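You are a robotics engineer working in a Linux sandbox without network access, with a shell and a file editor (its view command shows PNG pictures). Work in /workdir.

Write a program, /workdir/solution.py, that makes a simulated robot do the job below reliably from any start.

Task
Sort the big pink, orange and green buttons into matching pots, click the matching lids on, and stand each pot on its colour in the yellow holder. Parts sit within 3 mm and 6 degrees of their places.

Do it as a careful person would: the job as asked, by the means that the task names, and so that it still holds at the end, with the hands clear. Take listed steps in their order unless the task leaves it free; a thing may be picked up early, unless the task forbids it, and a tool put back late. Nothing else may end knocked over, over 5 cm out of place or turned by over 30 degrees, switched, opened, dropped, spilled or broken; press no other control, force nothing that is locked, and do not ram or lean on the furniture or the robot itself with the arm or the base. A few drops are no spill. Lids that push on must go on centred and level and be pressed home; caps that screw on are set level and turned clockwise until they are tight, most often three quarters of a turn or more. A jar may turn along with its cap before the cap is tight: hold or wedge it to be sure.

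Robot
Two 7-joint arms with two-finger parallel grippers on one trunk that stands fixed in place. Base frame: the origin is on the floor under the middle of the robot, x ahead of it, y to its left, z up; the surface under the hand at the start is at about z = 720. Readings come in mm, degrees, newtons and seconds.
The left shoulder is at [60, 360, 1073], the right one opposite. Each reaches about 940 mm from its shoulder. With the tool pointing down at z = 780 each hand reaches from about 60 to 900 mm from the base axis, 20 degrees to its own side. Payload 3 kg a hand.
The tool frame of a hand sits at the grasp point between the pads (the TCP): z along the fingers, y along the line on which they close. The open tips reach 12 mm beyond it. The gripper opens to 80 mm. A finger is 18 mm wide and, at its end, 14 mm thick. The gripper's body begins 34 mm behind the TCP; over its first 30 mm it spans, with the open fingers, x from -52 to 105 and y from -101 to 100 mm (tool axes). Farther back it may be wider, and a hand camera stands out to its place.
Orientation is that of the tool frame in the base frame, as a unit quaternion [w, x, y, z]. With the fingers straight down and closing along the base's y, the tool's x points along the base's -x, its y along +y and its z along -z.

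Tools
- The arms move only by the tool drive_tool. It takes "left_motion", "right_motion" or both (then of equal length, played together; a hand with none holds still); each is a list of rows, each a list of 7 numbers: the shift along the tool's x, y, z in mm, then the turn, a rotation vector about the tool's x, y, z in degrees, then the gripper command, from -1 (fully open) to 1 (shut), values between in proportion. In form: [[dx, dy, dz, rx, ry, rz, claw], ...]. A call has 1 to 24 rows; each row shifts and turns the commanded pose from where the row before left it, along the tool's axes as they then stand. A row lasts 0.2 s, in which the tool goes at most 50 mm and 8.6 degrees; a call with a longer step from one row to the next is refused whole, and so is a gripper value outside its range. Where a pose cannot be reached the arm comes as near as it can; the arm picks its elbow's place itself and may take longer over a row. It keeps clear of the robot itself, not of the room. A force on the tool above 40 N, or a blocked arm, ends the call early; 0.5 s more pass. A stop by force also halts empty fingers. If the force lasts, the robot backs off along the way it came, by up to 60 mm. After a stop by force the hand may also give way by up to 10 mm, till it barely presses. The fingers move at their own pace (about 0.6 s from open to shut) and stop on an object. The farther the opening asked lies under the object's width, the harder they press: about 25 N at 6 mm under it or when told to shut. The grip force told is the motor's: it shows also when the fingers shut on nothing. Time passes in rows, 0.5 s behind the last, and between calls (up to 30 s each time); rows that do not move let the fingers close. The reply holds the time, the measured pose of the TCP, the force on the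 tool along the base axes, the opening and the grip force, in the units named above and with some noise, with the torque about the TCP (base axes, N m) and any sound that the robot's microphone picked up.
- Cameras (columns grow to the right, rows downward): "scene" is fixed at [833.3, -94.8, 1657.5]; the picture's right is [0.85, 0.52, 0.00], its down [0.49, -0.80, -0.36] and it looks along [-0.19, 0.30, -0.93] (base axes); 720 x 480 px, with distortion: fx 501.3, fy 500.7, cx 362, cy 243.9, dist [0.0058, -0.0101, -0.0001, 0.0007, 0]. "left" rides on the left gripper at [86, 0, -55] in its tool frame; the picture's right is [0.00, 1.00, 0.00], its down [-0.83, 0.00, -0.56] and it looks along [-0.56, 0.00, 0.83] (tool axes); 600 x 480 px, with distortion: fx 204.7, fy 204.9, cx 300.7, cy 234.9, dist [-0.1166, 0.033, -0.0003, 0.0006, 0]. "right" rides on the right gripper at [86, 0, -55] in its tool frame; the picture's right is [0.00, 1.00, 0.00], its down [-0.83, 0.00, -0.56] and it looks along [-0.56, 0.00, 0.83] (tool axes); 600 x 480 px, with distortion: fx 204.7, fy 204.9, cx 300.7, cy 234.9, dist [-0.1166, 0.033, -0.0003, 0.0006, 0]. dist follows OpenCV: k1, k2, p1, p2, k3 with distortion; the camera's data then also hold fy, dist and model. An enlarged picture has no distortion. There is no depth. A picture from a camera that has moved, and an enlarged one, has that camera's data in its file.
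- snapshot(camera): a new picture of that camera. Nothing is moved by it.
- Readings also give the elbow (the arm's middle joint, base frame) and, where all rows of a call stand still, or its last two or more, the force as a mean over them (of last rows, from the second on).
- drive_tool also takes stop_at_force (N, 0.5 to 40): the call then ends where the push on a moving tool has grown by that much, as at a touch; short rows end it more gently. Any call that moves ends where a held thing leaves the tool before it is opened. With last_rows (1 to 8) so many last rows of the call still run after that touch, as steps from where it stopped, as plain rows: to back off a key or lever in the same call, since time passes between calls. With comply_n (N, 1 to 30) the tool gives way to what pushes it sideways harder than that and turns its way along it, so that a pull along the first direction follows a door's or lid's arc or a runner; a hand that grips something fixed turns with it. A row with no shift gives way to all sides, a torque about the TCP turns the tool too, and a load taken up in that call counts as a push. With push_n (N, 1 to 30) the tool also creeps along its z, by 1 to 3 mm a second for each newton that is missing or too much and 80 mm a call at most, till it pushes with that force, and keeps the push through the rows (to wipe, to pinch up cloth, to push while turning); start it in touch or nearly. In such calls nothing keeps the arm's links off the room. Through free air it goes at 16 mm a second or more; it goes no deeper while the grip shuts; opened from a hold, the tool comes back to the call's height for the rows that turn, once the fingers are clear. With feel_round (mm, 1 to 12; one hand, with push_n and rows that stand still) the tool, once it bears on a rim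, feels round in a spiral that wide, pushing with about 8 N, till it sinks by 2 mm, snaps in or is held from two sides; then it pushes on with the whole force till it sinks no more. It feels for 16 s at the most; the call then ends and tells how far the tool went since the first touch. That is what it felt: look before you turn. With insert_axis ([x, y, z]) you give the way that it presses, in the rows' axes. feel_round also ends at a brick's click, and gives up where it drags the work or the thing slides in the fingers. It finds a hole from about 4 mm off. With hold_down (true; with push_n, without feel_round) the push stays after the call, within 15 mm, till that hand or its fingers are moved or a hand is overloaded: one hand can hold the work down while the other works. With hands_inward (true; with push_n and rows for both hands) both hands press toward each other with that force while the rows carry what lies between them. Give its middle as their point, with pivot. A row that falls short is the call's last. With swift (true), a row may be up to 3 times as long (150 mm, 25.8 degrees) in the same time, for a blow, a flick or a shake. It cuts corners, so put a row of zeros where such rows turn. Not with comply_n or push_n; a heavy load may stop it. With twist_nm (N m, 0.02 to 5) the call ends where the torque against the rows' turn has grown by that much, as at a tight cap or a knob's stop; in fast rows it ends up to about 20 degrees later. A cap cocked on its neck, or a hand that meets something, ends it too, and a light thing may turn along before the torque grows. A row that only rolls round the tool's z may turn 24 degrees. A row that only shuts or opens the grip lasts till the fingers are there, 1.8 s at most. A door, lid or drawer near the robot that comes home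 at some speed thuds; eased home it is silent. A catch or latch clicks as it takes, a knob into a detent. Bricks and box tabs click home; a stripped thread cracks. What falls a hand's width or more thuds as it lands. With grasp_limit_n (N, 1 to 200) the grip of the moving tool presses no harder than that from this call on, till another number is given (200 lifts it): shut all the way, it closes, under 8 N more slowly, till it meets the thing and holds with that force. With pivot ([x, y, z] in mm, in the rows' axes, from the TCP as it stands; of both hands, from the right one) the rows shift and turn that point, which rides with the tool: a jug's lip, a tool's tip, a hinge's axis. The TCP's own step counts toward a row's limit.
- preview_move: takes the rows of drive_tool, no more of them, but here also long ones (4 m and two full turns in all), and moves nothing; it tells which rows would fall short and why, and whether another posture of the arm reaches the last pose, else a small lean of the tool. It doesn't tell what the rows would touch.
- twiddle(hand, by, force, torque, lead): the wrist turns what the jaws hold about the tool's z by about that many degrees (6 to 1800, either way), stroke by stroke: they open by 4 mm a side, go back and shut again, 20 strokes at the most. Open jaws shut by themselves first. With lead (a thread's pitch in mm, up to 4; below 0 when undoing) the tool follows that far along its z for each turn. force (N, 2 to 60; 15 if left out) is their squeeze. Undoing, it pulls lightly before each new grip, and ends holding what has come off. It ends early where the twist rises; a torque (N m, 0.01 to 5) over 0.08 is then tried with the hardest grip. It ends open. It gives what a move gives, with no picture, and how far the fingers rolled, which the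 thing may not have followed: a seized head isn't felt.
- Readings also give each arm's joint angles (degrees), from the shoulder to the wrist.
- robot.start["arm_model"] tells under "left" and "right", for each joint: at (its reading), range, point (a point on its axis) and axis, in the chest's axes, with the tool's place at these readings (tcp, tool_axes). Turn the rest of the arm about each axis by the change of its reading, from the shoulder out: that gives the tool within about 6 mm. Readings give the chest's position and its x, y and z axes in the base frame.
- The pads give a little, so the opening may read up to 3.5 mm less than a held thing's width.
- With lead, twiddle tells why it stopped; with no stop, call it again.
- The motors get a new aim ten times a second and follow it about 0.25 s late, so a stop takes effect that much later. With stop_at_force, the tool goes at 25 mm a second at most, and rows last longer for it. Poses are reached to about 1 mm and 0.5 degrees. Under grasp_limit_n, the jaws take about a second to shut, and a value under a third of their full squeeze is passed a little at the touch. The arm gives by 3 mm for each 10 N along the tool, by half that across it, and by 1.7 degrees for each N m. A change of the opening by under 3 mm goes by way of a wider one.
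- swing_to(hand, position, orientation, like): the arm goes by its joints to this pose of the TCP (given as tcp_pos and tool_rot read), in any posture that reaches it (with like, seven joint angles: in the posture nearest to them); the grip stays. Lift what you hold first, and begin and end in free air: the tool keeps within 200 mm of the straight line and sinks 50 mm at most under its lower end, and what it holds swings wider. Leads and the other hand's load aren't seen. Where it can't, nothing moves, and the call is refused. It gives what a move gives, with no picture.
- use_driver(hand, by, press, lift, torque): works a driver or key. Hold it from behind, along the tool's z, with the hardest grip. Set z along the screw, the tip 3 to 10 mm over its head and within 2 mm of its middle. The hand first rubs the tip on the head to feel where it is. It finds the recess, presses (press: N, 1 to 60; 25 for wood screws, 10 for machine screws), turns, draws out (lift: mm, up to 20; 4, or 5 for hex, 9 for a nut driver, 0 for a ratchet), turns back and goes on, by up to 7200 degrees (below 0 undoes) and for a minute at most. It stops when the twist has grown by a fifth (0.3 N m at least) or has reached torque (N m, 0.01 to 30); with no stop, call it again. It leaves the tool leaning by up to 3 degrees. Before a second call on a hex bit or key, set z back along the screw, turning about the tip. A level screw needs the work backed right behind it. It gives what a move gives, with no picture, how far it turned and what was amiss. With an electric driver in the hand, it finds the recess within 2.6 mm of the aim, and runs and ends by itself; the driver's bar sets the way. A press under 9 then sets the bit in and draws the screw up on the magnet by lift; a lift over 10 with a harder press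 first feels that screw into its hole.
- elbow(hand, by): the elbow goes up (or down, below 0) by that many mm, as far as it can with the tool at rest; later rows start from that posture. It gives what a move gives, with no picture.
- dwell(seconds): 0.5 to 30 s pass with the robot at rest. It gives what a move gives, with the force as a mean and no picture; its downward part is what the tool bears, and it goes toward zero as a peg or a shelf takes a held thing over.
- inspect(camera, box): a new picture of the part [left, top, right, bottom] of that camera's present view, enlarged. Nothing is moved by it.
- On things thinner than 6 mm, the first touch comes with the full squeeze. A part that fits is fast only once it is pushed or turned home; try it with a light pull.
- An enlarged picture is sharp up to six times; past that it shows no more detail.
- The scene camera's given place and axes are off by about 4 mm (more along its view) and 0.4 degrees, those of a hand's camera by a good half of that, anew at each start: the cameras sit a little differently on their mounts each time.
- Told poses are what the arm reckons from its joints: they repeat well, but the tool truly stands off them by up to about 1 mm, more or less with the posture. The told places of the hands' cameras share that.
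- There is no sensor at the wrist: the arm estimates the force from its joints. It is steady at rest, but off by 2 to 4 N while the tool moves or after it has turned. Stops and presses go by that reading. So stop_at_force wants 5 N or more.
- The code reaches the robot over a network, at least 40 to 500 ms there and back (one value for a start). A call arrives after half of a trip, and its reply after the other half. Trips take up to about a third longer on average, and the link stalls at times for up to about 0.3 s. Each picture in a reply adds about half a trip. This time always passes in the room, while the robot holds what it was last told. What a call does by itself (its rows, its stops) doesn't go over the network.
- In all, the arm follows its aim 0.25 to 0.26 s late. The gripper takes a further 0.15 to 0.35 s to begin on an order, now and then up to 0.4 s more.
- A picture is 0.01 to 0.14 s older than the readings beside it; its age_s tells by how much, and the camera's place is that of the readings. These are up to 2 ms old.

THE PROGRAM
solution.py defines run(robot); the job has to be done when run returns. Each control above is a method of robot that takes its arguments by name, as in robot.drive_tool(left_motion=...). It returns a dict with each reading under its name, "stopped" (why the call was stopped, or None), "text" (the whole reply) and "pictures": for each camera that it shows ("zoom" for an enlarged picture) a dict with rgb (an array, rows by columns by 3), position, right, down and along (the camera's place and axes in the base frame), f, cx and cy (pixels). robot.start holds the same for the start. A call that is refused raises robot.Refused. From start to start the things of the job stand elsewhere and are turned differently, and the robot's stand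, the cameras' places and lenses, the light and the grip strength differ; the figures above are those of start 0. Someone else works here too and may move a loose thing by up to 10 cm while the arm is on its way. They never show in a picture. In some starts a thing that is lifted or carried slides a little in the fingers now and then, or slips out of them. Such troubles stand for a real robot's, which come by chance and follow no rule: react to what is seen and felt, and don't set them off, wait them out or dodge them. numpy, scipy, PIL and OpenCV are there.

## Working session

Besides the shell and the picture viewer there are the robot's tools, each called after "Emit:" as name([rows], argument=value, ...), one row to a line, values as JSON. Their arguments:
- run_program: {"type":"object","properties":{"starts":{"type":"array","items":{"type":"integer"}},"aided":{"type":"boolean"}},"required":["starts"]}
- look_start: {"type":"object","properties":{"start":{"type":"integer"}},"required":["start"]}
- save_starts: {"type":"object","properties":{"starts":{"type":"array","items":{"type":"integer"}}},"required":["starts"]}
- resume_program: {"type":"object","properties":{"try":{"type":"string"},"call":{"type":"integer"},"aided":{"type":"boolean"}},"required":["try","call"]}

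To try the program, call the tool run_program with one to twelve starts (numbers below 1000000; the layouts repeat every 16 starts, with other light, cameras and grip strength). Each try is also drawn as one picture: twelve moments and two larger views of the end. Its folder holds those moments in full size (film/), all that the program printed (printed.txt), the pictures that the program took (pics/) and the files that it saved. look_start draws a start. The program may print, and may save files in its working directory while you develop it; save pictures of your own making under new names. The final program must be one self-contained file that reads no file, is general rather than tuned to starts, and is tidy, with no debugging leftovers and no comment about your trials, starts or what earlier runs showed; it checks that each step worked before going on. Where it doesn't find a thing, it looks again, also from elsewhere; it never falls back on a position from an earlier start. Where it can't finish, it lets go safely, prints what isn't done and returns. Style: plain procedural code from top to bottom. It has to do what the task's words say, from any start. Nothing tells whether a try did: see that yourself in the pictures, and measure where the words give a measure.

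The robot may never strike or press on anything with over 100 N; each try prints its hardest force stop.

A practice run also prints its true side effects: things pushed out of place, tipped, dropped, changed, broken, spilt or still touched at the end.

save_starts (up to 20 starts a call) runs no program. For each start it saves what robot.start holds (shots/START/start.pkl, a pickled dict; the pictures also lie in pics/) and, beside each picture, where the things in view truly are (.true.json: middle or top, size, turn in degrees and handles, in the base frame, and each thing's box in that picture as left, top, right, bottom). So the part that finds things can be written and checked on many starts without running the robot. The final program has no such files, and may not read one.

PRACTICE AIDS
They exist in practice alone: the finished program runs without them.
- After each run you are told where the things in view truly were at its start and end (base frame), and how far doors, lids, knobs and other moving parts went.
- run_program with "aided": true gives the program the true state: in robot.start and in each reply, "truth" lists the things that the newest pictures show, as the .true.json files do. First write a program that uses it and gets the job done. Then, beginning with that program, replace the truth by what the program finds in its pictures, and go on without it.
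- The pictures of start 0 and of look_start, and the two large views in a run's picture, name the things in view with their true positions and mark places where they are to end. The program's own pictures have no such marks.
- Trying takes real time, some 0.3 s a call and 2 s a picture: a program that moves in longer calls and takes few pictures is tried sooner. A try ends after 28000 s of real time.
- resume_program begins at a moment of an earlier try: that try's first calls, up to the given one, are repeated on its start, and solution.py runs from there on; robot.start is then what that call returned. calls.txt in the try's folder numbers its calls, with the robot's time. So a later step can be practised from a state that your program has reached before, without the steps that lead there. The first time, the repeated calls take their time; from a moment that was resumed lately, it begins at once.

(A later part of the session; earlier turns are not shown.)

Emit:
run_program(starts=[32,33,34,35,36,37,38,39,41,43], aided=true)

```text
start 32: the program ran to its end; ended at 857 s after 554 calls; force stops 0; side effects: none; picture: runs/011_start32/film.png
truly, at the start (base frame, mm): pot holder middle [791.0, 124.0, 730.0], turned -93.0 degrees; coat button middle [759.0, 279.0, 724.0], turned 105.0 degrees; coat button middle [653.0, 297.0, 728.0], turned 65.0 degrees; coat button middle [595.0, 233.0, 728.0], turned 64.0 degrees; coat button middle [736.0, 400.0, 724.0], turned -87.0 degrees; coat button middle [674.0, 411.0, 724.0], turned -82.0 degrees; coat button middle [773.0, -63.0, 724.0], turned 133.0 degrees; coat button middle [581.0, 352.0, 724.0], turned -3.0 degrees; coat button middle [825.0, 290.0, 724.0], turned 163.0 degrees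; coat button middle [795.0, 390.0, 724.0], turned -132.0 degrees; button pot middle [701.0, 35.0, 735.0], turned -73.0 degrees; button pot middle [715.0, -126.0, 735.0], turned 83.0 degrees; button pot middle [709.0, -55.0, 735.0], turned -93.0 degrees; pot lid middle [601.0, -138.0, 725.0], turned -82.0 degrees; pot lid middle [579.0, -45.0, 725.0], turned -88.0 degrees; pot lid middle [582.0, 40.0, 725.0], turned -54.0 degrees
truly, at the end (base frame, mm): pot holder middle [791.0, 124.0, 730.0], turned -93.0 degrees; coat button middle [788.0, 56.0, 733.0], turned 73.0 degrees; coat button middle [790.0, 56.0, 740.0], turned -121.0 degrees; button pot middle [795.0, 192.0, 740.0], turned -71.0 degrees; button pot middle [791.0, 123.0, 740.0], turned 135.0 degrees; button pot middle [788.0, 56.0, 740.0], turned -84.0 degrees; pot lid middle [795.0, 192.0, 754.0], turned -82.0 degrees; pot lid middle [791.0, 123.0, 754.0], turned -108.0 degrees; pot lid middle [788.0, 56.0, 754.0], turned -11.0 degrees; sorting tub middle [885.0, 570.0, 740.0], turned -6.0 degrees; coat button middle [654.0, 241.0, 728.0], turned -6.0 degrees; sorting tub lid middle [885.0, 425.0, 723.0], turned -6.0 degrees; shallow button tub middle [652.0, 215.0, 727.0], turned -90.0 degrees; coat button middle [701.0, 190.0, 728.0], turned -5.0 degrees; 11 mm shirt button middle [912.0, 324.0, 724.0], turned -86.0 degrees; shirt button tub lid middle [930.0, 310.0, 759.0], turned -82.0 degrees
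Done: all pots are filled, closed and in the holder.

start 33: the program ran to its end; ended at 1249 s after 644 calls; force stops 0; side effects: none; picture: runs/011_start33/film.png
truly, at the start (base frame, mm): pot holder middle [848.0, 139.0, 730.0], turned -86.0 degrees; coat button middle [639.0, 306.0, 728.0], turned 120.0 degrees; coat button middle [767.0, 418.0, 724.0], turned -120.0 degrees; coat button middle [601.0, -61.0, 724.0], turned -25.0 degrees; coat button middle [687.0, 402.0, 724.0], turned -169.0 degrees; coat button middle [727.0, -111.0, 724.0], turned 78.0 degrees; coat button middle [602.0, 139.0, 724.0], turned 138.0 degrees; coat button middle [658.0, 242.0, 728.0], turned -113.0 degrees; coat button middle [841.0, 330.0, 724.0], turned 110.0 degrees; coat button middle [734.0, 296.0, 728.0], turned -126.0 degrees; button pot middle [737.0, 36.0, 735.0], turned -123.0 degrees; button pot middle [834.0, -148.0, 735.0], turned 111.0 degrees; button pot middle [739.0, -42.0, 735.0], turned -59.0 degrees; pot lid middle [611.0, -139.0, 725.0], turned -96.0 degrees; pot lid middle [662.0, -49.0, 725.0], turned -84.0 degrees; pot lid middle [632.0, 32.0, 725.0], turned -96.0 degrees
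truly, at the end (base frame, mm): pot holder middle [848.0, 139.0, 730.0], turned -86.0 degrees; coat button middle [851.0, 67.0, 733.0], turned -12.0 degrees; coat button middle [848.0, 137.0, 733.0], turned 117.0 degrees; coat button middle [854.0, 68.0, 740.0], turned -106.0 degrees; button pot middle [844.0, 207.0, 740.0], turned -121.0 degrees; button pot middle [847.0, 138.0, 740.0], turned 116.0 degrees; button pot middle [852.0, 70.0, 740.0], turned -36.0 degrees; pot lid middle [844.0, 207.0, 754.0], turned -132.0 degrees; pot lid middle [847.0, 138.0, 754.0], turned -126.0 degrees; pot lid middle [852.0, 70.0, 754.0], turned -120.0 degrees; coat button middle [704.0, 240.0, 728.0], turned -6.0 degrees; shallow button tub middle [702.0, 215.0, 727.0], turned -90.0 degrees; sorting tub middle [935.0, 570.0, 740.0], turned -6.0 degrees; sorting tub lid middle [935.0, 425.0, 723.0], turned -6.0 degrees; coat button middle [751.0, 189.0, 728.0], turned -6.0 degrees; coat button middle [656.0, 139.0, 728.0], turned -47.0 degrees
Done: all pots are filled, closed and in the holder.

start 34: the program ran to its end; ended at 1613 s after 840 calls; force stops 0; side effects: none; picture: runs/011_start34/film.png
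truly, at the start (base frame, mm): pot holder middle [843.0, 41.0, 730.0], turned -88.0 degrees; coat button middle [598.0, 128.0, 724.0], turned -36.0 degrees; coat button middle [880.0, 196.0, 724.0], turned 78.0 degrees; coat button middle [687.0, 202.0, 728.0], turned -113.0 degrees; coat button middle [618.0, 279.0, 724.0], turned -82.0 degrees; coat button middle [708.0, -30.0, 724.0], turned -92.0 degrees; coat button middle [659.0, -40.0, 724.0], turned -171.0 degrees; coat button middle [786.0, 287.0, 724.0], turned 14.0 degrees; coat button middle [822.0, 228.0, 724.0], turned 70.0 degrees; coat button middle [707.0, 325.0, 724.0], turned -130.0 degrees; button pot middle [735.0, -100.0, 735.0], turned -92.0 degrees; button pot middle [843.0, -235.0, 735.0], turned -97.0 degrees; button pot middle [814.0, -152.0, 735.0], turned 11.0 degrees; pot lid middle [644.0, -251.0, 725.0], turned -4.0 degrees; pot lid middle [736.0, -202.0, 725.0], turned -60.0 degrees; pot lid middle [639.0, -127.0, 725.0], turned -93.0 degrees
truly, at the end (base frame, mm): pot holder middle [843.0, 41.0, 730.0], turned -88.0 degrees; coat button middle [848.0, 42.0, 733.0], turned -96.0 degrees; button pot middle [843.0, 41.0, 740.0], turned -100.0 degrees; button pot middle [846.0, -26.0, 740.0], turned -49.0 degrees; pot lid middle [840.0, 109.0, 754.0], turned -8.0 degrees; pot lid middle [843.0, 41.0, 754.0], turned -45.0 degrees; pot lid middle [846.0, -26.0, 754.0], turned -153.0 degrees; sorting tub middle [935.0, 470.0, 740.0], turned -6.0 degrees; sorting tub lid middle [935.0, 325.0, 723.0], turned -6.0 degrees; coat button middle [704.0, 141.0, 728.0], turned -6.0 degrees
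Done: all pots are filled, closed and in the holder.

start 35: the program ran to its end; ended at 767 s after 481 calls; force stops 0; side effects: none; picture: runs/011_start35/film.png
truly, at the start (base frame, mm): pot holder middle [742.0, 75.0, 730.0], turned -90.0 degrees; coat button middle [732.0, 267.0, 724.0], turned 40.0 degrees; coat button middle [498.0, 83.0, 724.0], turned -159.0 degrees; coat button middle [603.0, 294.0, 724.0], turned -174.0 degrees; coat button middle [636.0, -49.0, 724.0], turned -34.0 degrees; coat button middle [602.0, 141.0, 728.0], turned -27.0 degrees; coat button middle [559.0, -92.0, 724.0], turned -95.0 degrees; coat button middle [542.0, 323.0, 724.0], turned -175.0 degrees; coat button middle [495.0, 184.0, 724.0], turned -163.0 degrees; coat button middle [664.0, 11.0, 724.0], turned -71.0 degrees; button pot middle [698.0, -99.0, 735.0], turned 16.0 degrees; button pot middle [639.0, -202.0, 735.0], turned -114.0 degrees; button pot middle [541.0, -170.0, 735.0], turned -78.0 degrees; pot lid middle [728.0, -185.0, 725.0], turned -89.0 degrees; pot lid middle [623.0, -126.0, 725.0], turned 177.0 degrees; pot lid middle [538.0, -18.0, 725.0], turned -138.0 degrees
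truly, at the end (base frame, mm): pot holder middle [742.0, 75.0, 730.0], turned -90.0 degrees; coat button middle [696.0, 239.0, 734.0], turned 85.0 degrees; coat button middle [743.0, 8.0, 733.0], turned -33.0 degrees; coat button middle [740.0, 76.0, 733.0], turned -15.0 degrees; coat button middle [740.0, 8.0, 740.0], turned -68.0 degrees; button pot middle [742.0, 144.0, 740.0], turned 16.0 degrees; button pot middle [741.0, 76.0, 740.0], turned -105.0 degrees; button pot middle [742.0, 8.0, 740.0], turned -77.0 degrees; pot lid middle [742.0, 144.0, 754.0], turned -87.0 degrees; pot lid middle [741.0, 76.0, 754.0], turned -174.0 degrees; pot lid middle [742.0, 8.0, 754.0], turned -140.0 degrees; sorting tub middle [835.0, 520.0, 740.0], turned -6.0 degrees; sorting tub lid middle [835.0, 375.0, 723.0], turned -6.0 degrees; coat button middle [604.0, 191.0, 728.0], turned -6.0 degrees; shallow button tub middle [602.0, 165.0, 727.0], turned -90.0 degrees; 11 mm shirt button middle [862.0, 274.0, 724.0], turned -86.0 degrees
Not done: orange button was not found

start 36: the program ran to its end; ended at 1252 s after 753 calls; force stops 0; side effects: none; picture: runs/011_start36/film.png
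truly, at the start (base frame, mm): pot holder middle [792.0, 75.0, 730.0], turned -90.0 degrees; coat button middle [585.0, -8.0, 724.0], turned 83.0 degrees; coat button middle [550.0, 49.0, 724.0], turned 8.0 degrees; coat button middle [550.0, 145.0, 724.0], turned 136.0 degrees; coat button middle [714.0, 3.0, 724.0], turned 91.0 degrees; coat button middle [683.0, 401.0, 724.0], turned 163.0 degrees; coat button middle [705.0, 225.0, 728.0], turned -176.0 degrees; coat button middle [794.0, 268.0, 724.0], turned -3.0 degrees; coat button middle [656.0, 257.0, 728.0], turned 36.0 degrees; coat button middle [699.0, 89.0, 728.0], turned -6.0 degrees; button pot middle [652.0, -26.0, 735.0], turned -144.0 degrees; button pot middle [774.0, -117.0, 735.0], turned -102.0 degrees; button pot middle [695.0, -104.0, 735.0], turned -96.0 degrees; pot lid middle [604.0, -174.0, 725.0], turned 98.0 degrees; pot lid middle [610.0, -102.0, 725.0], turned -90.0 degrees; pot lid middle [705.0, -178.0, 725.0], turned 93.0 degrees
truly, at the end (base frame, mm): pot holder middle [792.0, 75.0, 730.0], turned -90.0 degrees; coat button middle [656.0, -28.0, 728.0], turned 9.0 degrees; coat button middle [656.0, -27.0, 735.0], turned -177.0 degrees; coat button middle [652.0, -26.0, 743.0], turned -5.0 degrees; coat button middle [771.0, -117.0, 735.0], turned 97.0 degrees; coat button middle [698.0, -101.0, 735.0], turned -7.0 degrees; button pot middle [655.0, -27.0, 735.0], turned -144.0 degrees; button pot middle [774.0, -116.0, 735.0], turned -102.0 degrees; button pot middle [696.0, -105.0, 735.0], turned -96.0 degrees; pot lid middle [608.0, -85.0, 725.0], turned -166.0 degrees; pot lid middle [774.0, -116.0, 749.0], turned -127.0 degrees; pot lid middle [696.0, -105.0,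 749.0], turned 117.0 degrees; sorting tub middle [885.0, 520.0, 740.0], turned -6.0 degrees; sorting tub lid middle [885.0, 375.0, 723.0], turned -6.0 degrees; coat button middle [654.0, 191.0, 728.0], turned -6.0 degrees; shallow button tub middle [652.0, 165.0, 727.0], turned -90.0 degrees
Not done: pink lid is not on its pot; pink pot is not in the holder; orange pot is not in the holder; green pot is not in the holder

start 37: the program ran to its end; ended at 823 s after 457 calls; force stops 0; side effects: none; picture: runs/011_start37/film.png
truly, at the start (base frame, mm): pot holder middle [804.0, 125.0, 730.0], turned -88.0 degrees; coat button middle [642.0, 444.0, 724.0], turned 41.0 degrees; coat button middle [791.0, 271.0, 724.0], turned 126.0 degrees; coat button middle [785.0, 381.0, 724.0], turned 80.0 degrees; coat button middle [554.0, 171.0, 724.0], turned -106.0 degrees; coat button middle [760.0, -68.0, 724.0], turned 85.0 degrees; coat button middle [586.0, 368.0, 724.0], turned 63.0 degrees; coat button middle [726.0, 426.0, 724.0], turned 108.0 degrees; coat button middle [607.0, 210.0, 728.0], turned -21.0 degrees; coat button middle [699.0, 139.0, 728.0], turned -6.0 degrees; button pot middle [707.0, 37.0, 735.0], turned -173.0 degrees; button pot middle [706.0, -141.0, 735.0], turned -114.0 degrees; button pot middle [677.0, -41.0, 735.0], turned -69.0 degrees; pot lid middle [578.0, -23.0, 725.0], turned -80.0 degrees; pot lid middle [787.0, -138.0, 725.0], turned -91.0 degrees; pot lid middle [618.0, 51.0, 725.0], turned -5.0 degrees
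truly, at the end (base frame, mm): pot holder middle [804.0, 125.0, 730.0], turned -88.0 degrees; coat button middle [702.0, -30.0, 740.0], turned 54.0 degrees; coat button middle [807.0, 126.0, 733.0], turned 79.0 degrees; button pot middle [802.0, 193.0, 740.0], turned -171.0 degrees; button pot middle [804.0, 125.0, 740.0], turned -117.0 degrees; button pot middle [702.0, -20.0, 743.0], turned -34.0 degrees; pot lid middle [802.0, 193.0, 754.0], turned -80.0 degrees; pot lid middle [804.0, 125.0, 754.0], turned -93.0 degrees; pot lid middle [701.0, -34.0, 745.0], turned -5.0 degrees; sorting tub middle [885.0, 570.0, 740.0], turned -6.0 degrees; coat button middle [654.0, 241.0, 728.0], turned -6.0 degrees; sorting tub lid middle [885.0, 425.0, 723.0], turned -6.0 degrees; shallow button tub middle [652.0, 215.0, 727.0], turned -90.0 degrees; coat button middle [701.0, 190.0, 728.0], turned -5.0 degrees; 11 mm shirt button middle [912.0, 324.0, 724.0], turned -86.0 degrees; shirt button tub lid middle [930.0, 310.0, 759.0], turned -82.0 degrees
Not done: green pot is not in the holder; green pot was not found

start 38: the program ran to its end; ended at 717 s after 462 calls; force stops 0; side effects: none; picture: runs/011_start38/film.png
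truly, at the start (base frame, mm): pot holder middle [792.0, 74.0, 730.0], turned -89.0 degrees; coat button middle [585.0, 337.0, 724.0], turned -42.0 degrees; coat button middle [671.0, -134.0, 724.0], turned -99.0 degrees; coat button middle [785.0, -136.0, 724.0], turned 169.0 degrees; coat button middle [551.0, 269.0, 724.0], turned -96.0 degrees; coat button middle [767.0, 364.0, 724.0], turned -18.0 degrees; coat button middle [587.0, 140.0, 728.0], turned 84.0 degrees; coat button middle [674.0, 366.0, 724.0], turned 53.0 degrees; coat button middle [820.0, 244.0, 724.0], turned -119.0 degrees; coat button middle [699.0, 89.0, 728.0], turned -6.0 degrees; button pot middle [747.0, -75.0, 735.0], turned 7.0 degrees; button pot middle [734.0, -204.0, 735.0], turned -140.0 degrees; button pot middle [710.0, 3.0, 735.0], turned 126.0 degrees; pot lid middle [631.0, -209.0, 725.0], turned 44.0 degrees; pot lid middle [590.0, -125.0, 725.0], turned -157.0 degrees; pot lid middle [631.0, -6.0, 725.0], turned 71.0 degrees
truly, at the end (base frame, mm): pot holder middle [792.0, 74.0, 730.0], turned -89.0 degrees; coat button middle [737.0, -208.0, 735.0], turned -163.0 degrees; coat button middle [785.0, -136.0, 724.0], turned 169.0 degrees; coat button middle [551.0, 269.0, 724.0], turned -96.0 degrees; coat button middle [736.0, -206.0, 743.0], turned -119.0 degrees; coat button middle [749.0, -75.0, 735.0], turned 81.0 degrees; coat button middle [747.0, -79.0, 743.0], turned 59.0 degrees; coat button middle [736.0, -205.0, 728.0], turned -115.0 degrees; coat button middle [706.0, 38.0, 724.0], turned -10.0 degrees; button pot middle [747.0, -75.0, 735.0], turned 7.0 degrees; button pot middle [734.0, -204.0, 735.0], turned -140.0 degrees; button pot middle [710.0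, 3.0, 735.0], turned 126.0 degrees; pot lid middle [631.0, -209.0, 725.0], turned 44.0 degrees; pot lid middle [590.0, -125.0, 725.0], turned -157.0 degrees; pot lid middle [631.0, -7.0, 725.0], turned 71.0 degrees; sorting tub middle [885.0, 520.0, 740.0], turned -6.0 degrees
Not done: green button is not in its pot; green button is not in its pot; green button is not in its pot; pink lid is not on its pot; orange lid is not on its pot; green lid is not on its pot; pink pot is not in the holder; orange pot is not in the holder; green pot is not in the holder

start 39: the program ran to its end; ended at 920 s after 587 calls; force stops 0; side effects: none; picture: runs/011_start39/film.png
truly, at the start (base frame, mm): pot holder middle [849.0, 74.0, 730.0], turned -84.0 degrees; coat button middle [738.0, 383.0, 724.0], turned 166.0 degrees; coat button middle [803.0, 337.0, 724.0], turned -93.0 degrees; coat button middle [597.0, -103.0, 724.0], turned -73.0 degrees; coat button middle [600.0, 152.0, 724.0], turned -111.0 degrees; coat button middle [598.0, 78.0, 724.0], turned -17.0 degrees; coat button middle [649.0, -78.0, 724.0], turned -133.0 degrees; coat button middle [677.0, 335.0, 724.0], turned 35.0 degrees; coat button middle [865.0, 215.0, 724.0], turned -5.0 degrees; coat button middle [753.0, -210.0, 724.0], turned 93.0 degrees; button pot middle [750.0, -12.0, 735.0], turned 32.0 degrees; button pot middle [827.0, -205.0, 735.0], turned 20.0 degrees; button pot middle [797.0, -95.0, 735.0], turned -64.0 degrees; pot lid middle [626.0, -197.0, 725.0], turned 39.0 degrees; pot lid middle [715.0, -111.0, 725.0], turned -5.0 degrees; pot lid middle [637.0, -6.0, 725.0], turned -81.0 degrees
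truly, at the end (base frame, mm): pot holder middle [849.0, 74.0, 730.0], turned -84.0 degrees; coat button middle [838.0, 144.0, 740.0], turned -80.0 degrees; coat button middle [850.0, 72.0, 733.0], turned -19.0 degrees; coat button middle [838.0, 142.0, 733.0], turned -126.0 degrees; coat button middle [853.0, 75.0, 740.0], turned -105.0 degrees; button pot middle [842.0, 143.0, 740.0], turned 33.0 degrees; button pot middle [850.0, 73.0, 740.0], turned 15.0 degrees; pot lid middle [842.0, 143.0, 754.0], turned 38.0 degrees; pot lid middle [850.0, 73.0, 754.0], turned -6.0 degrees; pot lid middle [856.0, 6.0, 754.0], turned -104.0 degrees; coat button middle [704.0, 191.0, 728.0], turned -6.0 degrees; sorting tub lid middle [935.0, 375.0, 723.0], turned -6.0 degrees; shallow button tub middle [702.0, 165.0, 727.0], turned -90.0 degrees
Done: all pots are filled, closed and in the holder.

start 41: the program ran to its end; ended at 933 s after 619 calls; force stops 0; side effects: none; picture: runs/011_start41/film.png
truly, at the start (base frame, mm): pot holder middle [792.0, 125.0, 730.0], turned -90.0 degrees; coat button middle [832.0, 285.0, 724.0], turned -151.0 degrees; coat button middle [584.0, 69.0, 724.0], turned -96.0 degrees; coat button middle [712.0, 240.0, 728.0], turned 0.0 degrees; coat button middle [687.0, 73.0, 724.0], turned -129.0 degrees; coat button middle [732.0, 410.0, 724.0], turned 72.0 degrees; coat button middle [630.0, -55.0, 724.0], turned 54.0 degrees; coat button middle [548.0, 227.0, 724.0], turned -68.0 degrees; coat button middle [617.0, 292.0, 728.0], turned -119.0 degrees; coat button middle [602.0, 243.0, 728.0], turned -15.0 degrees; button pot middle [766.0, -70.0, 735.0], turned -178.0 degrees; button pot middle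 [827.0, -140.0, 735.0], turned -67.0 degrees; button pot middle [702.0, -44.0, 735.0], turned -83.0 degrees; pot lid middle [682.0, -154.0, 725.0], turned -137.0 degrees; pot lid middle [603.0, -119.0, 725.0], turned 85.0 degrees; pot lid middle [582.0, 10.0, 725.0], turned -1.0 degrees
truly, at the end (base frame, mm): pot holder middle [791.0, 125.0, 730.0], turned -90.0 degrees; coat button middle [786.0, 58.0, 740.0], turned 18.0 degrees; coat button middle [793.0, 58.0, 733.0], turned -131.0 degrees; button pot middle [791.0, 194.0, 740.0], turned -177.0 degrees; button pot middle [792.0, 127.0, 740.0], turned -80.0 degrees; button pot middle [791.0, 58.0, 740.0], turned -85.0 degrees; pot lid middle [791.0, 194.0, 754.0], turned -78.0 degrees; pot lid middle [792.0, 127.0, 754.0], turned 75.0 degrees; pot lid middle [791.0, 58.0, 754.0], turned -1.0 degrees; coat button middle [654.0, 241.0, 728.0], turned -6.0 degrees; sorting tub middle [885.0, 570.0, 740.0], turned -6.0 degrees; sorting tub lid middle [885.0, 425.0, 723.0], turned -6.0 degrees; shallow button tub middle [652.0, 216.0, 727.0], turned -90.0 degrees; coat button middle [701.0, 190.0, 728.0], turned -5.0 degrees; 11 mm shirt button middle [912.0, 324.0, 724.0], turned -86.0 degrees; shirt button tub lid middle [930.0, 310.0, 759.0], turned -82.0 degrees
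Done: all pots are filled, closed and in the holder.

start 43: the program ran to its end; ended at 1089 s after 566 calls; force stops 0; side effects: none; picture: runs/011_start43/film.png
truly, at the start (base frame, mm): pot holder middle [842.0, 25.0, 730.0], turned -90.0 degrees; coat button middle [683.0, 322.0, 724.0], turned -106.0 degrees; coat button middle [604.0, 59.0, 724.0], turned -116.0 degrees; coat button middle [825.0, 278.0, 724.0], turned -54.0 degrees; coat button middle [863.0, 210.0, 724.0], turned 34.0 degrees; coat button middle [652.0, 186.0, 728.0], turned -112.0 degrees; coat button middle [595.0, 161.0, 724.0], turned -18.0 degrees; coat button middle [750.0, 191.0, 728.0], turned -45.0 degrees; coat button middle [688.0, 93.0, 728.0], turned 36.0 degrees; coat button middle [749.0, 39.0, 728.0], turned -6.0 degrees; button pot middle [802.0, -201.0, 735.0], turned -2.0 degrees; button pot middle [790.0, -128.0, 735.0], turned 133.0 degrees; button pot middle [725.0, -215.0, 735.0], turned -24.0 degrees; pot lid middle [630.0, -237.0, 725.0], turned 127.0 degrees; pot lid middle [747.0, -43.0, 725.0], turned 75.0 degrees; pot lid middle [648.0, -105.0, 725.0], turned 71.0 degrees
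truly, at the end (base frame, mm): pot holder middle [842.0, 25.0, 730.0], turned -90.0 degrees; button pot middle [842.0, -42.0, 740.0], turned 18.0 degrees; pot lid middle [842.0, 94.0, 754.0], turned 130.0 degrees; pot lid middle [843.0, 26.0, 754.0], turned 84.0 degrees; pot lid middle [842.0, -42.0, 754.0], turned 114.0 degrees; sorting tub lid middle [935.0, 325.0, 723.0], turned -6.0 degrees; coat button middle [704.0, 141.0, 728.0], turned -6.0 degrees
Done: all pots are filled, closed and in the holder.
```

```bash
cd /workdir && cat > tmp/sum.sh <<'E'
for d in "$@"; do echo "== $d"; grep -E 'FAIL|= survey|^ real|left the' $d/log.txt | grep -vE 'FAIL (transfer|take_stock)' | awk '/FAIL inject/{print; skip=2; next} skip>0 && /left the|FAIL carry|FAIL set_down/{next} {skip=0; print}' | sed -E 's/mounts \{[^}]*\}//; s/J \[[^]]*\]//; s/ +/ /g; s/np.float64//g; s/ [a-z]+:0//g; s/ hole:3//; s/tilted set\(\)//; s/ 0\. 0\. ?\]/]/g; s/([0-9]\.[0-9]{2})[0-9]+/\1/g' | cut -c1-${W:-150}; done
E
sh tmp/sum.sh runs/011_start3{5,6,7,8}; grep -c 'FAIL inject' runs/011*/log.txt | tr '\n' ' '
```

```text
== runs/011_start35
 = survey #29 button:9 lid:3 pot:3 
 FAIL inject orange button [494.6 184.9 720.] 10 19
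 = survey #138 button:4 lid:3 pot:3 
 FAIL inject orange button [732.1 267.4 719.6] 1 23
 = find_astray #224 FAIL? ('button', 'orange') []
 = survey #224 lid:3 pot:3 tilted {('ton', (696, 239, 734), 90)}
 = take_stock #234 FAIL [('button', 'orange')] {'pink': 3, 'orange': 3, 'green': 3} {'pink': 3, 'green': 3, 'orange': 2}
 = find_astray #263 FAIL? ('button', 'orange') []
 = survey #263 lid:3 pot:3 tilted {('ton', (696, 239, 734), 90)}
 = take_stock #274 FAIL [('button', 'orange')] {'pink': 3, 'orange': 3, 'green': 3} {'pink': 3, 'green': 3, 'orange': 2}
 = find_astray #303 FAIL? ('button', 'orange') []
 = survey #303 lid:3 pot:3 tilted {('ton', (696, 239, 734), 90)}
 = find_astray #391 FAIL? ('button', 'orange') []
 = survey #391 closed:3 tilted {('ton', (696, 239, 734), 90)}
 = find_astray #479 FAIL? ('button', 'orange') []
 = survey #479 stood:3 tilted {('ton', (696, 239, 734), 90)}
 real 637.52
== runs/011_start36
 = survey #29 button:9 lid:3 pot:3 
 FAIL inject green button [712.7 4.3 719.7] 0 7
 = survey #69 button:9 lid:3 pot:3 
 FAIL pick #75 
 = survey #106 button:9 lid:3 pot:3 
 FAIL inject pink button [704.4 225.4 723.6] 6 13
 = survey #177 button:7 lid:3 pot:3 
 = survey #333 lid:3 pot:3 
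 FAIL inject pink lid [ 602.7 -173.2 720.] 6 9
 = find_astray #389 FAIL? ('lid', 'pink') [('pink lid [611.6 -69. 727.7 -20.4 2. ]', (0.69))]
 = survey #389 lid:2 pot:2 closed:1 tilted {('lid', (613, -69, 733), 162)}
 FAIL inject pink lid [613.3 -71.1 727.7 -20.4 2. ] 2 11
 = find_astray #430 FAIL? ('lid', 'pink') [('pink lid [608. -54.6 725.3 -12.3 -2.6]', (0.72))]
 = survey #430 lid:2 pot:2 closed:1 tilted {('lid', (609, -55, 730), 168)}
 FAIL press_home #477 
 FAIL click_on #477 [('ton', [2, -2, 8], 0), ('ton', [2, -1, 15], 0), ('ton', [-3, 1, 23], 0), ('pot', [0, 0, 15], 0), ('lid', [-9, -6, 58], 179)]
 = survey #511 lid:1 pot:1 closed:2 tilted {('lid', (610, -89, 725), 180)}
 FAIL press_home #525 
 FAIL click_on #525 [('ton', [2, -2, 8], 0), ('ton', [2, -2, 15], 0), ('ton', [-2, 0, 23], 0), ('pot', [1, -1, 15], 0), ('lid', [-8, -1, 59], 180)]
 = survey #559 lid:1 pot:1 closed:2 tilted {('lid', (610, -88, 725), 180)}
 FAIL press_home #571 
 FAIL click_on #571 [('ton', [2, -2, 8], 0), ('ton', [3, -1, 15], 0), ('ton', [-2, 0, 23], 0), ('pot', [1, -1, 15], 0), ('lid', [-7, 7, 58], 180)]
 = survey #607 lid:1 pot:1 closed:2 tilted {('lid', (610, -87, 725), 180)}
 FAIL press_home #621 
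 FAIL click_on #621 [('ton', [3, -3, 8], 0), ('ton', [3, -2, 15], 0), ('ton', [-2, 0, 23], 0), ('pot', [1, -1, 15], 0), ('lid', [9, 6, 58], 180)]
 = survey #655 lid:1 pot:1 closed:2 tilted {('lid', (609, -88, 725), 180)}
 FAIL press_home #668 
 FAIL click_on #668 [('ton', [2, -2, 8], 0), ('ton', [2, -1, 15], 0), ('ton', [-2, 0, 23], 0), ('pot', [1, -1, 15], 0), ('lid', [8, -8, 58], 180)]
 = survey #702 lid:1 pot:1 closed:2 tilted {('lid', (609, -86, 725), 180)}
 FAIL press_home #717 
 FAIL click_on #717 [('ton', [1, -3, 8], 0), ('ton', [1, -2, 15], 0), ('ton', [-4, 0, 23], 0), ('pot', [-1, -1, 15], 0), ('lid', [-2, 8, 69], 180)]
 = survey #751 lid:1 pot:1 closed:2 tilted {('lid', (608, -85, 725), 180)}
 real 998.64
== runs/011_start37
 = survey #29 button:9 lid:3 pot:3 
 FAIL inject orange button [760.1 -67.4 720.2] 1 5
 = survey #68 button:9 lid:3 pot:3 
 = survey #236 lid:3 pot:3 
 = survey #322 closed:3 
 FAIL inject green closed [678.1 -40.8 720.3] 2 10
 = find_astray #362 FAIL? ('closed', 'green') []
 = survey #362 closed:2 tilted {('ton', (702, -30, 740), 74), ('ton', (701, -20, 739), 82), ('pot', (702, -20, 743), 82), ('ton', (702, -13, 737), 82)
 = take_stock #362 FAIL [('closed', 'green')] {'pink': 3, 'orange': 3, 'green': 3} {'orange': 3, 'green': 3, 'pink': 3}
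 = find_astray #425 FAIL? ('closed', 'green') []
 = survey #425 stood:2 tilted {('ton', (702, -30, 740), 74), ('ton', (701, -20, 739), 82), ('pot', (702, -20, 743), 82), ('ton', (702, -13, 737), 82),
 = take_stock #425 FAIL [('closed', 'green')] {'pink': 3, 'orange': 3, 'green': 3} {'orange': 3, 'green': 3, 'pink': 3}
 = find_astray #455 FAIL? ('closed', 'green') []
 = survey #455 stood:2 tilted {('ton', (702, -30, 740), 74), ('ton', (701, -20, 739), 82), ('pot', (702, -20, 743), 82), ('ton', (702, -13, 737), 82),
 real 639.92
== runs/011_start38
 = survey #29 button:9 lid:3 pot:3 
 FAIL inject green button [700.4 87.1 723.9] 2 6
 = find_astray #68 FAIL? ('button', 'green') [('green button [707. 48.9 730.9 54.2 -0.5]', (0.78))]
 = survey #68 button:9 lid:3 pot:3 tilted {('ton', (706, 47, 733), 61)}
 FAIL locate #71 green button [707. 48.9 730.9 54.2 -0.5] 0.40 err [ 1. -1.1 0.1] tilt 61
 FAIL pick #71 
 = find_astray #100 FAIL? ('button', 'green') [('green button [707. 48.7 731.5 51.5 -0.3]', (0.74))]
 = survey #100 button:9 lid:3 pot:3 tilted {('ton', (706, 47, 733), 61)}
 FAIL inject pink button [675.8 365.3 719.7] 13 23
 = find_astray #171 FAIL? ('button', 'pink') [('pink button [651.1 23.2 724.3 -20.9 9.9]', (0.79))]
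 = find_astray #171 FAIL? ('button', 'green') [('green button [707. 48.7 731.3 51.6 1. ]', (0.69))]
 = survey #171 button:7 lid:3 pot:3 tilted {('ton', (706, 47, 733), 61), ('ton', (651, 25, 729), 24)}
 FAIL slide_free #270 
 = survey #299 button:3 lid:3 pot:3 
 FAIL locate #302 green button [707.7 36.8 719.9] 0.45 err [ 1.7 -1.2 -0.4] tilt 0
 FAIL pick #302 
 = find_astray #331 FAIL? ('button', 'green') [('green button [707.8 36.8 719.9]', (0.64))]
 = survey #331 button:3 lid:3 pot:3 
 FAIL locate #334 green button [707.8 36.8 719.9] 0.47 err [ 1.8 -1.2 -0.3] tilt 0
 FAIL pick #334 
 = survey #364 button:3 lid:3 pot:3 
 FAIL locate #367 green button [707.7 36.9 719.7] 0.45 err [ 1.7 -1.1 -0.5] tilt 0
 FAIL pick #367 
 = survey #396 button:3 lid:3 pot:3 
 FAIL locate #399 green button [707.7 37. 719.7] 0.47 err [ 1.7 -1. -0.6] tilt 0
 FAIL pick #399 
 = find_astray #428 FAIL? ('button', 'green') [('green button [707.7 36.9 719.8]', (0.63))]
 = survey #428 button:3 lid:3 pot:3 
 FAIL locate #431 green button [707.7 36.9 719.8] 0.45 err [ 1.7 -1.1 -0.5] tilt 0
 FAIL pick #431 
 = survey #460 button:3 lid:3 pot:3 
 real 648.84
runs/011_start32/log.txt:5 runs/011_start33/log.txt:4 runs/011_start34/log.txt:6 runs/011_start35/log.txt:2 runs/011_start36/log.txt:4 runs/011_start37/log.txt:2 runs/011_start38/log.txt:2 runs/011_start39/log.txt:4 runs/011_start41/log.txt:4 runs/011_start43/log.txt:3 
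```

```bash
cd /workdir && W=125 sh tmp/sum.sh runs/011_start{32,33,34,39,41,43} | grep -vE '= survey #[0-9]+( [a-z]+:[0-9])* *$'
```

```text
== runs/011_start32
 FAIL inject pink button [772.9 -63.2 719.7] 1 7
 FAIL inject pink button [653. 297.3 723.4] 7 13
 FAIL inject orange lid [578.8 -45.1 719.9] 1 7
 FAIL inject orange lid [633.4 -74.8 719.6] 0 6
 FAIL inject orange closed [ 716. -127.1 720.3] 8 13
 real 742.11
== runs/011_start33
 FAIL inject orange button [ 727.3 -111.7 720.1] 2 6
 FAIL inject orange button [ 677.7 -115.3 720.] 2 9
 FAIL inject green lid [631.7 30.8 720.1] 1 6
 FAIL locate #348 green lid [679.6 4.8 720.2] 0.80 err [ 0.6 -0.2 0.2] tilt 0
 FAIL pick #348 
 FAIL inject green lid [680.3 5.4 720.1] 0 7
 FAIL locate #460 green lid [692.5 -2.6 720.] 0.82 err [ 0.5 -0.6 0. ] tilt 0
 FAIL pick #460 
 real 950.90
== runs/011_start34
 FAIL inject pink button [658. -38.9 720.] 2 5
 FAIL inject orange button [706.7 -28.9 720.] 1 14
 FAIL inject orange lid [ 734.9 -202.4 720.2] 4 7
 = find_astray #377 FAIL? ('lid', 'orange') []
 = survey #377 lid:2 pot:3 tilted {('lid', (836, -211, 742), 51)}
 = take_stock #377 FAIL [('lid', 'orange')] {'pink': 3, 'orange': 3, 'green': 3} {'pink': 3, 'orange': 3, 'green': 3}
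 = find_astray #440 FAIL? ('lid', 'orange') []
 = survey #440 pot:1 closed:2 tilted {('lid', (836, -211, 742), 51)}
 = take_stock #440 FAIL [('lid', 'orange')] {'pink': 3, 'orange': 3, 'green': 3} {'pink': 3, 'orange': 3, 'green': 3}
 = find_astray #470 FAIL? ('lid', 'orange') [('orange lid [ 836.3 -214.6 739.7 -46.9 -17.3]', (0.71))]
 = survey #470 lid:1 pot:1 closed:2 tilted {('lid', (836, -211, 742), 51)}
 FAIL locate #473 orange lid [ 836.3 -214.6 739.7 -46.9 -17.3] 0.27 err [-1. -0. 1.] tilt 51
 FAIL pick #473 
 = find_astray #502 FAIL? ('lid', 'orange') []
 = survey #502 pot:1 closed:2 tilted {('lid', (836, -211, 742), 51)}
 = take_stock #502 FAIL [('lid', 'orange')] {'pink': 3, 'orange': 3, 'green': 3} {'pink': 3, 'orange': 3, 'green': 3}
 = find_astray #531 FAIL? ('lid', 'orange') [('orange lid [ 835.5 -212.2 739.5 -38.4 -13.6]', (0.55))]
 = survey #531 lid:1 pot:1 closed:2 tilted {('lid', (836, -211, 742), 51)}
 FAIL inject orange lid [ 837.3 -215. 739.5 -38.4 -13.6] 7 11
 FAIL inject green closed [ 815.6 -152.6 720.1] 1 7
 FAIL inject green closed [ 802.7 -115.9 720.2] 3 6
 . 759 1468.9 left 5 [783.9, -24.1, 806.4] F [1.0, -0.9, -0.2] w 0.0 34.5 stopped in row 5 (left hand): the held thing left t
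 FAIL carry #759 
 real 1151.90
== runs/011_start39
 FAIL inject pink button [802.6 337.3 719.9] 8 16
 FAIL inject pink button [677.4 335.2 720.2] 8 17
 FAIL inject pink closed [751. -11.5 720.4] 2 8
 FAIL inject pink closed [766.4 61.9 735.3] 1 6
 = find_astray #492 FAIL? ('closed', 'pink') [('pink closed [767.8 103.8 731.4 0.2 -18.3]', (0.98))]
 = survey #492 closed:2 stood:1 tilted {('lid', (759, 104, 758), 18), ('ton', (761, 103, 736), 18), ('ton', (759, 105, 743), 
 real 745.07
== runs/011_start41
 FAIL inject green button [687. 73.1 719.7] 1 6
 FAIL inject green button [601.9 243.2 723.8] 2 14
 FAIL locate #264 orange button [718. 30. 720.] 0.00 err [13. 74. -4.2] tilt 0
 FAIL pick #264 
 FAIL inject green closed [702.3 -44.9 719.7] 3 9
 FAIL inject orange closed [726.1 -14.3 720.] 4 11
 = find_astray #560 FAIL? ('closed', 'orange') [('orange closed [717.8 85.4 727.5 22.8 1.2]', (0.88))]
 = survey #560 closed:1 stood:2 tilted {('pot', (719, 79, 742), 22), ('lid', (719, 74, 755), 22), ('ton', (718, 81, 734), 22)
 real 790.79
== runs/011_start43
 FAIL inject green button [748.5 37.9 724.2] 6 13
 . 336 647.0 right 5 [788.8, -129.6, 806.9] F [2.0, -0.9, -0.5] w 0.0 17.8 stopped in row 5 (right hand): the held thing left
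 FAIL carry #336 
 FAIL inject green closed [ 724.5 -214.4 720.5] 4 15
 FAIL inject green closed [ 731.9 -127.3 720.1] 0 7
 real 809.05
```

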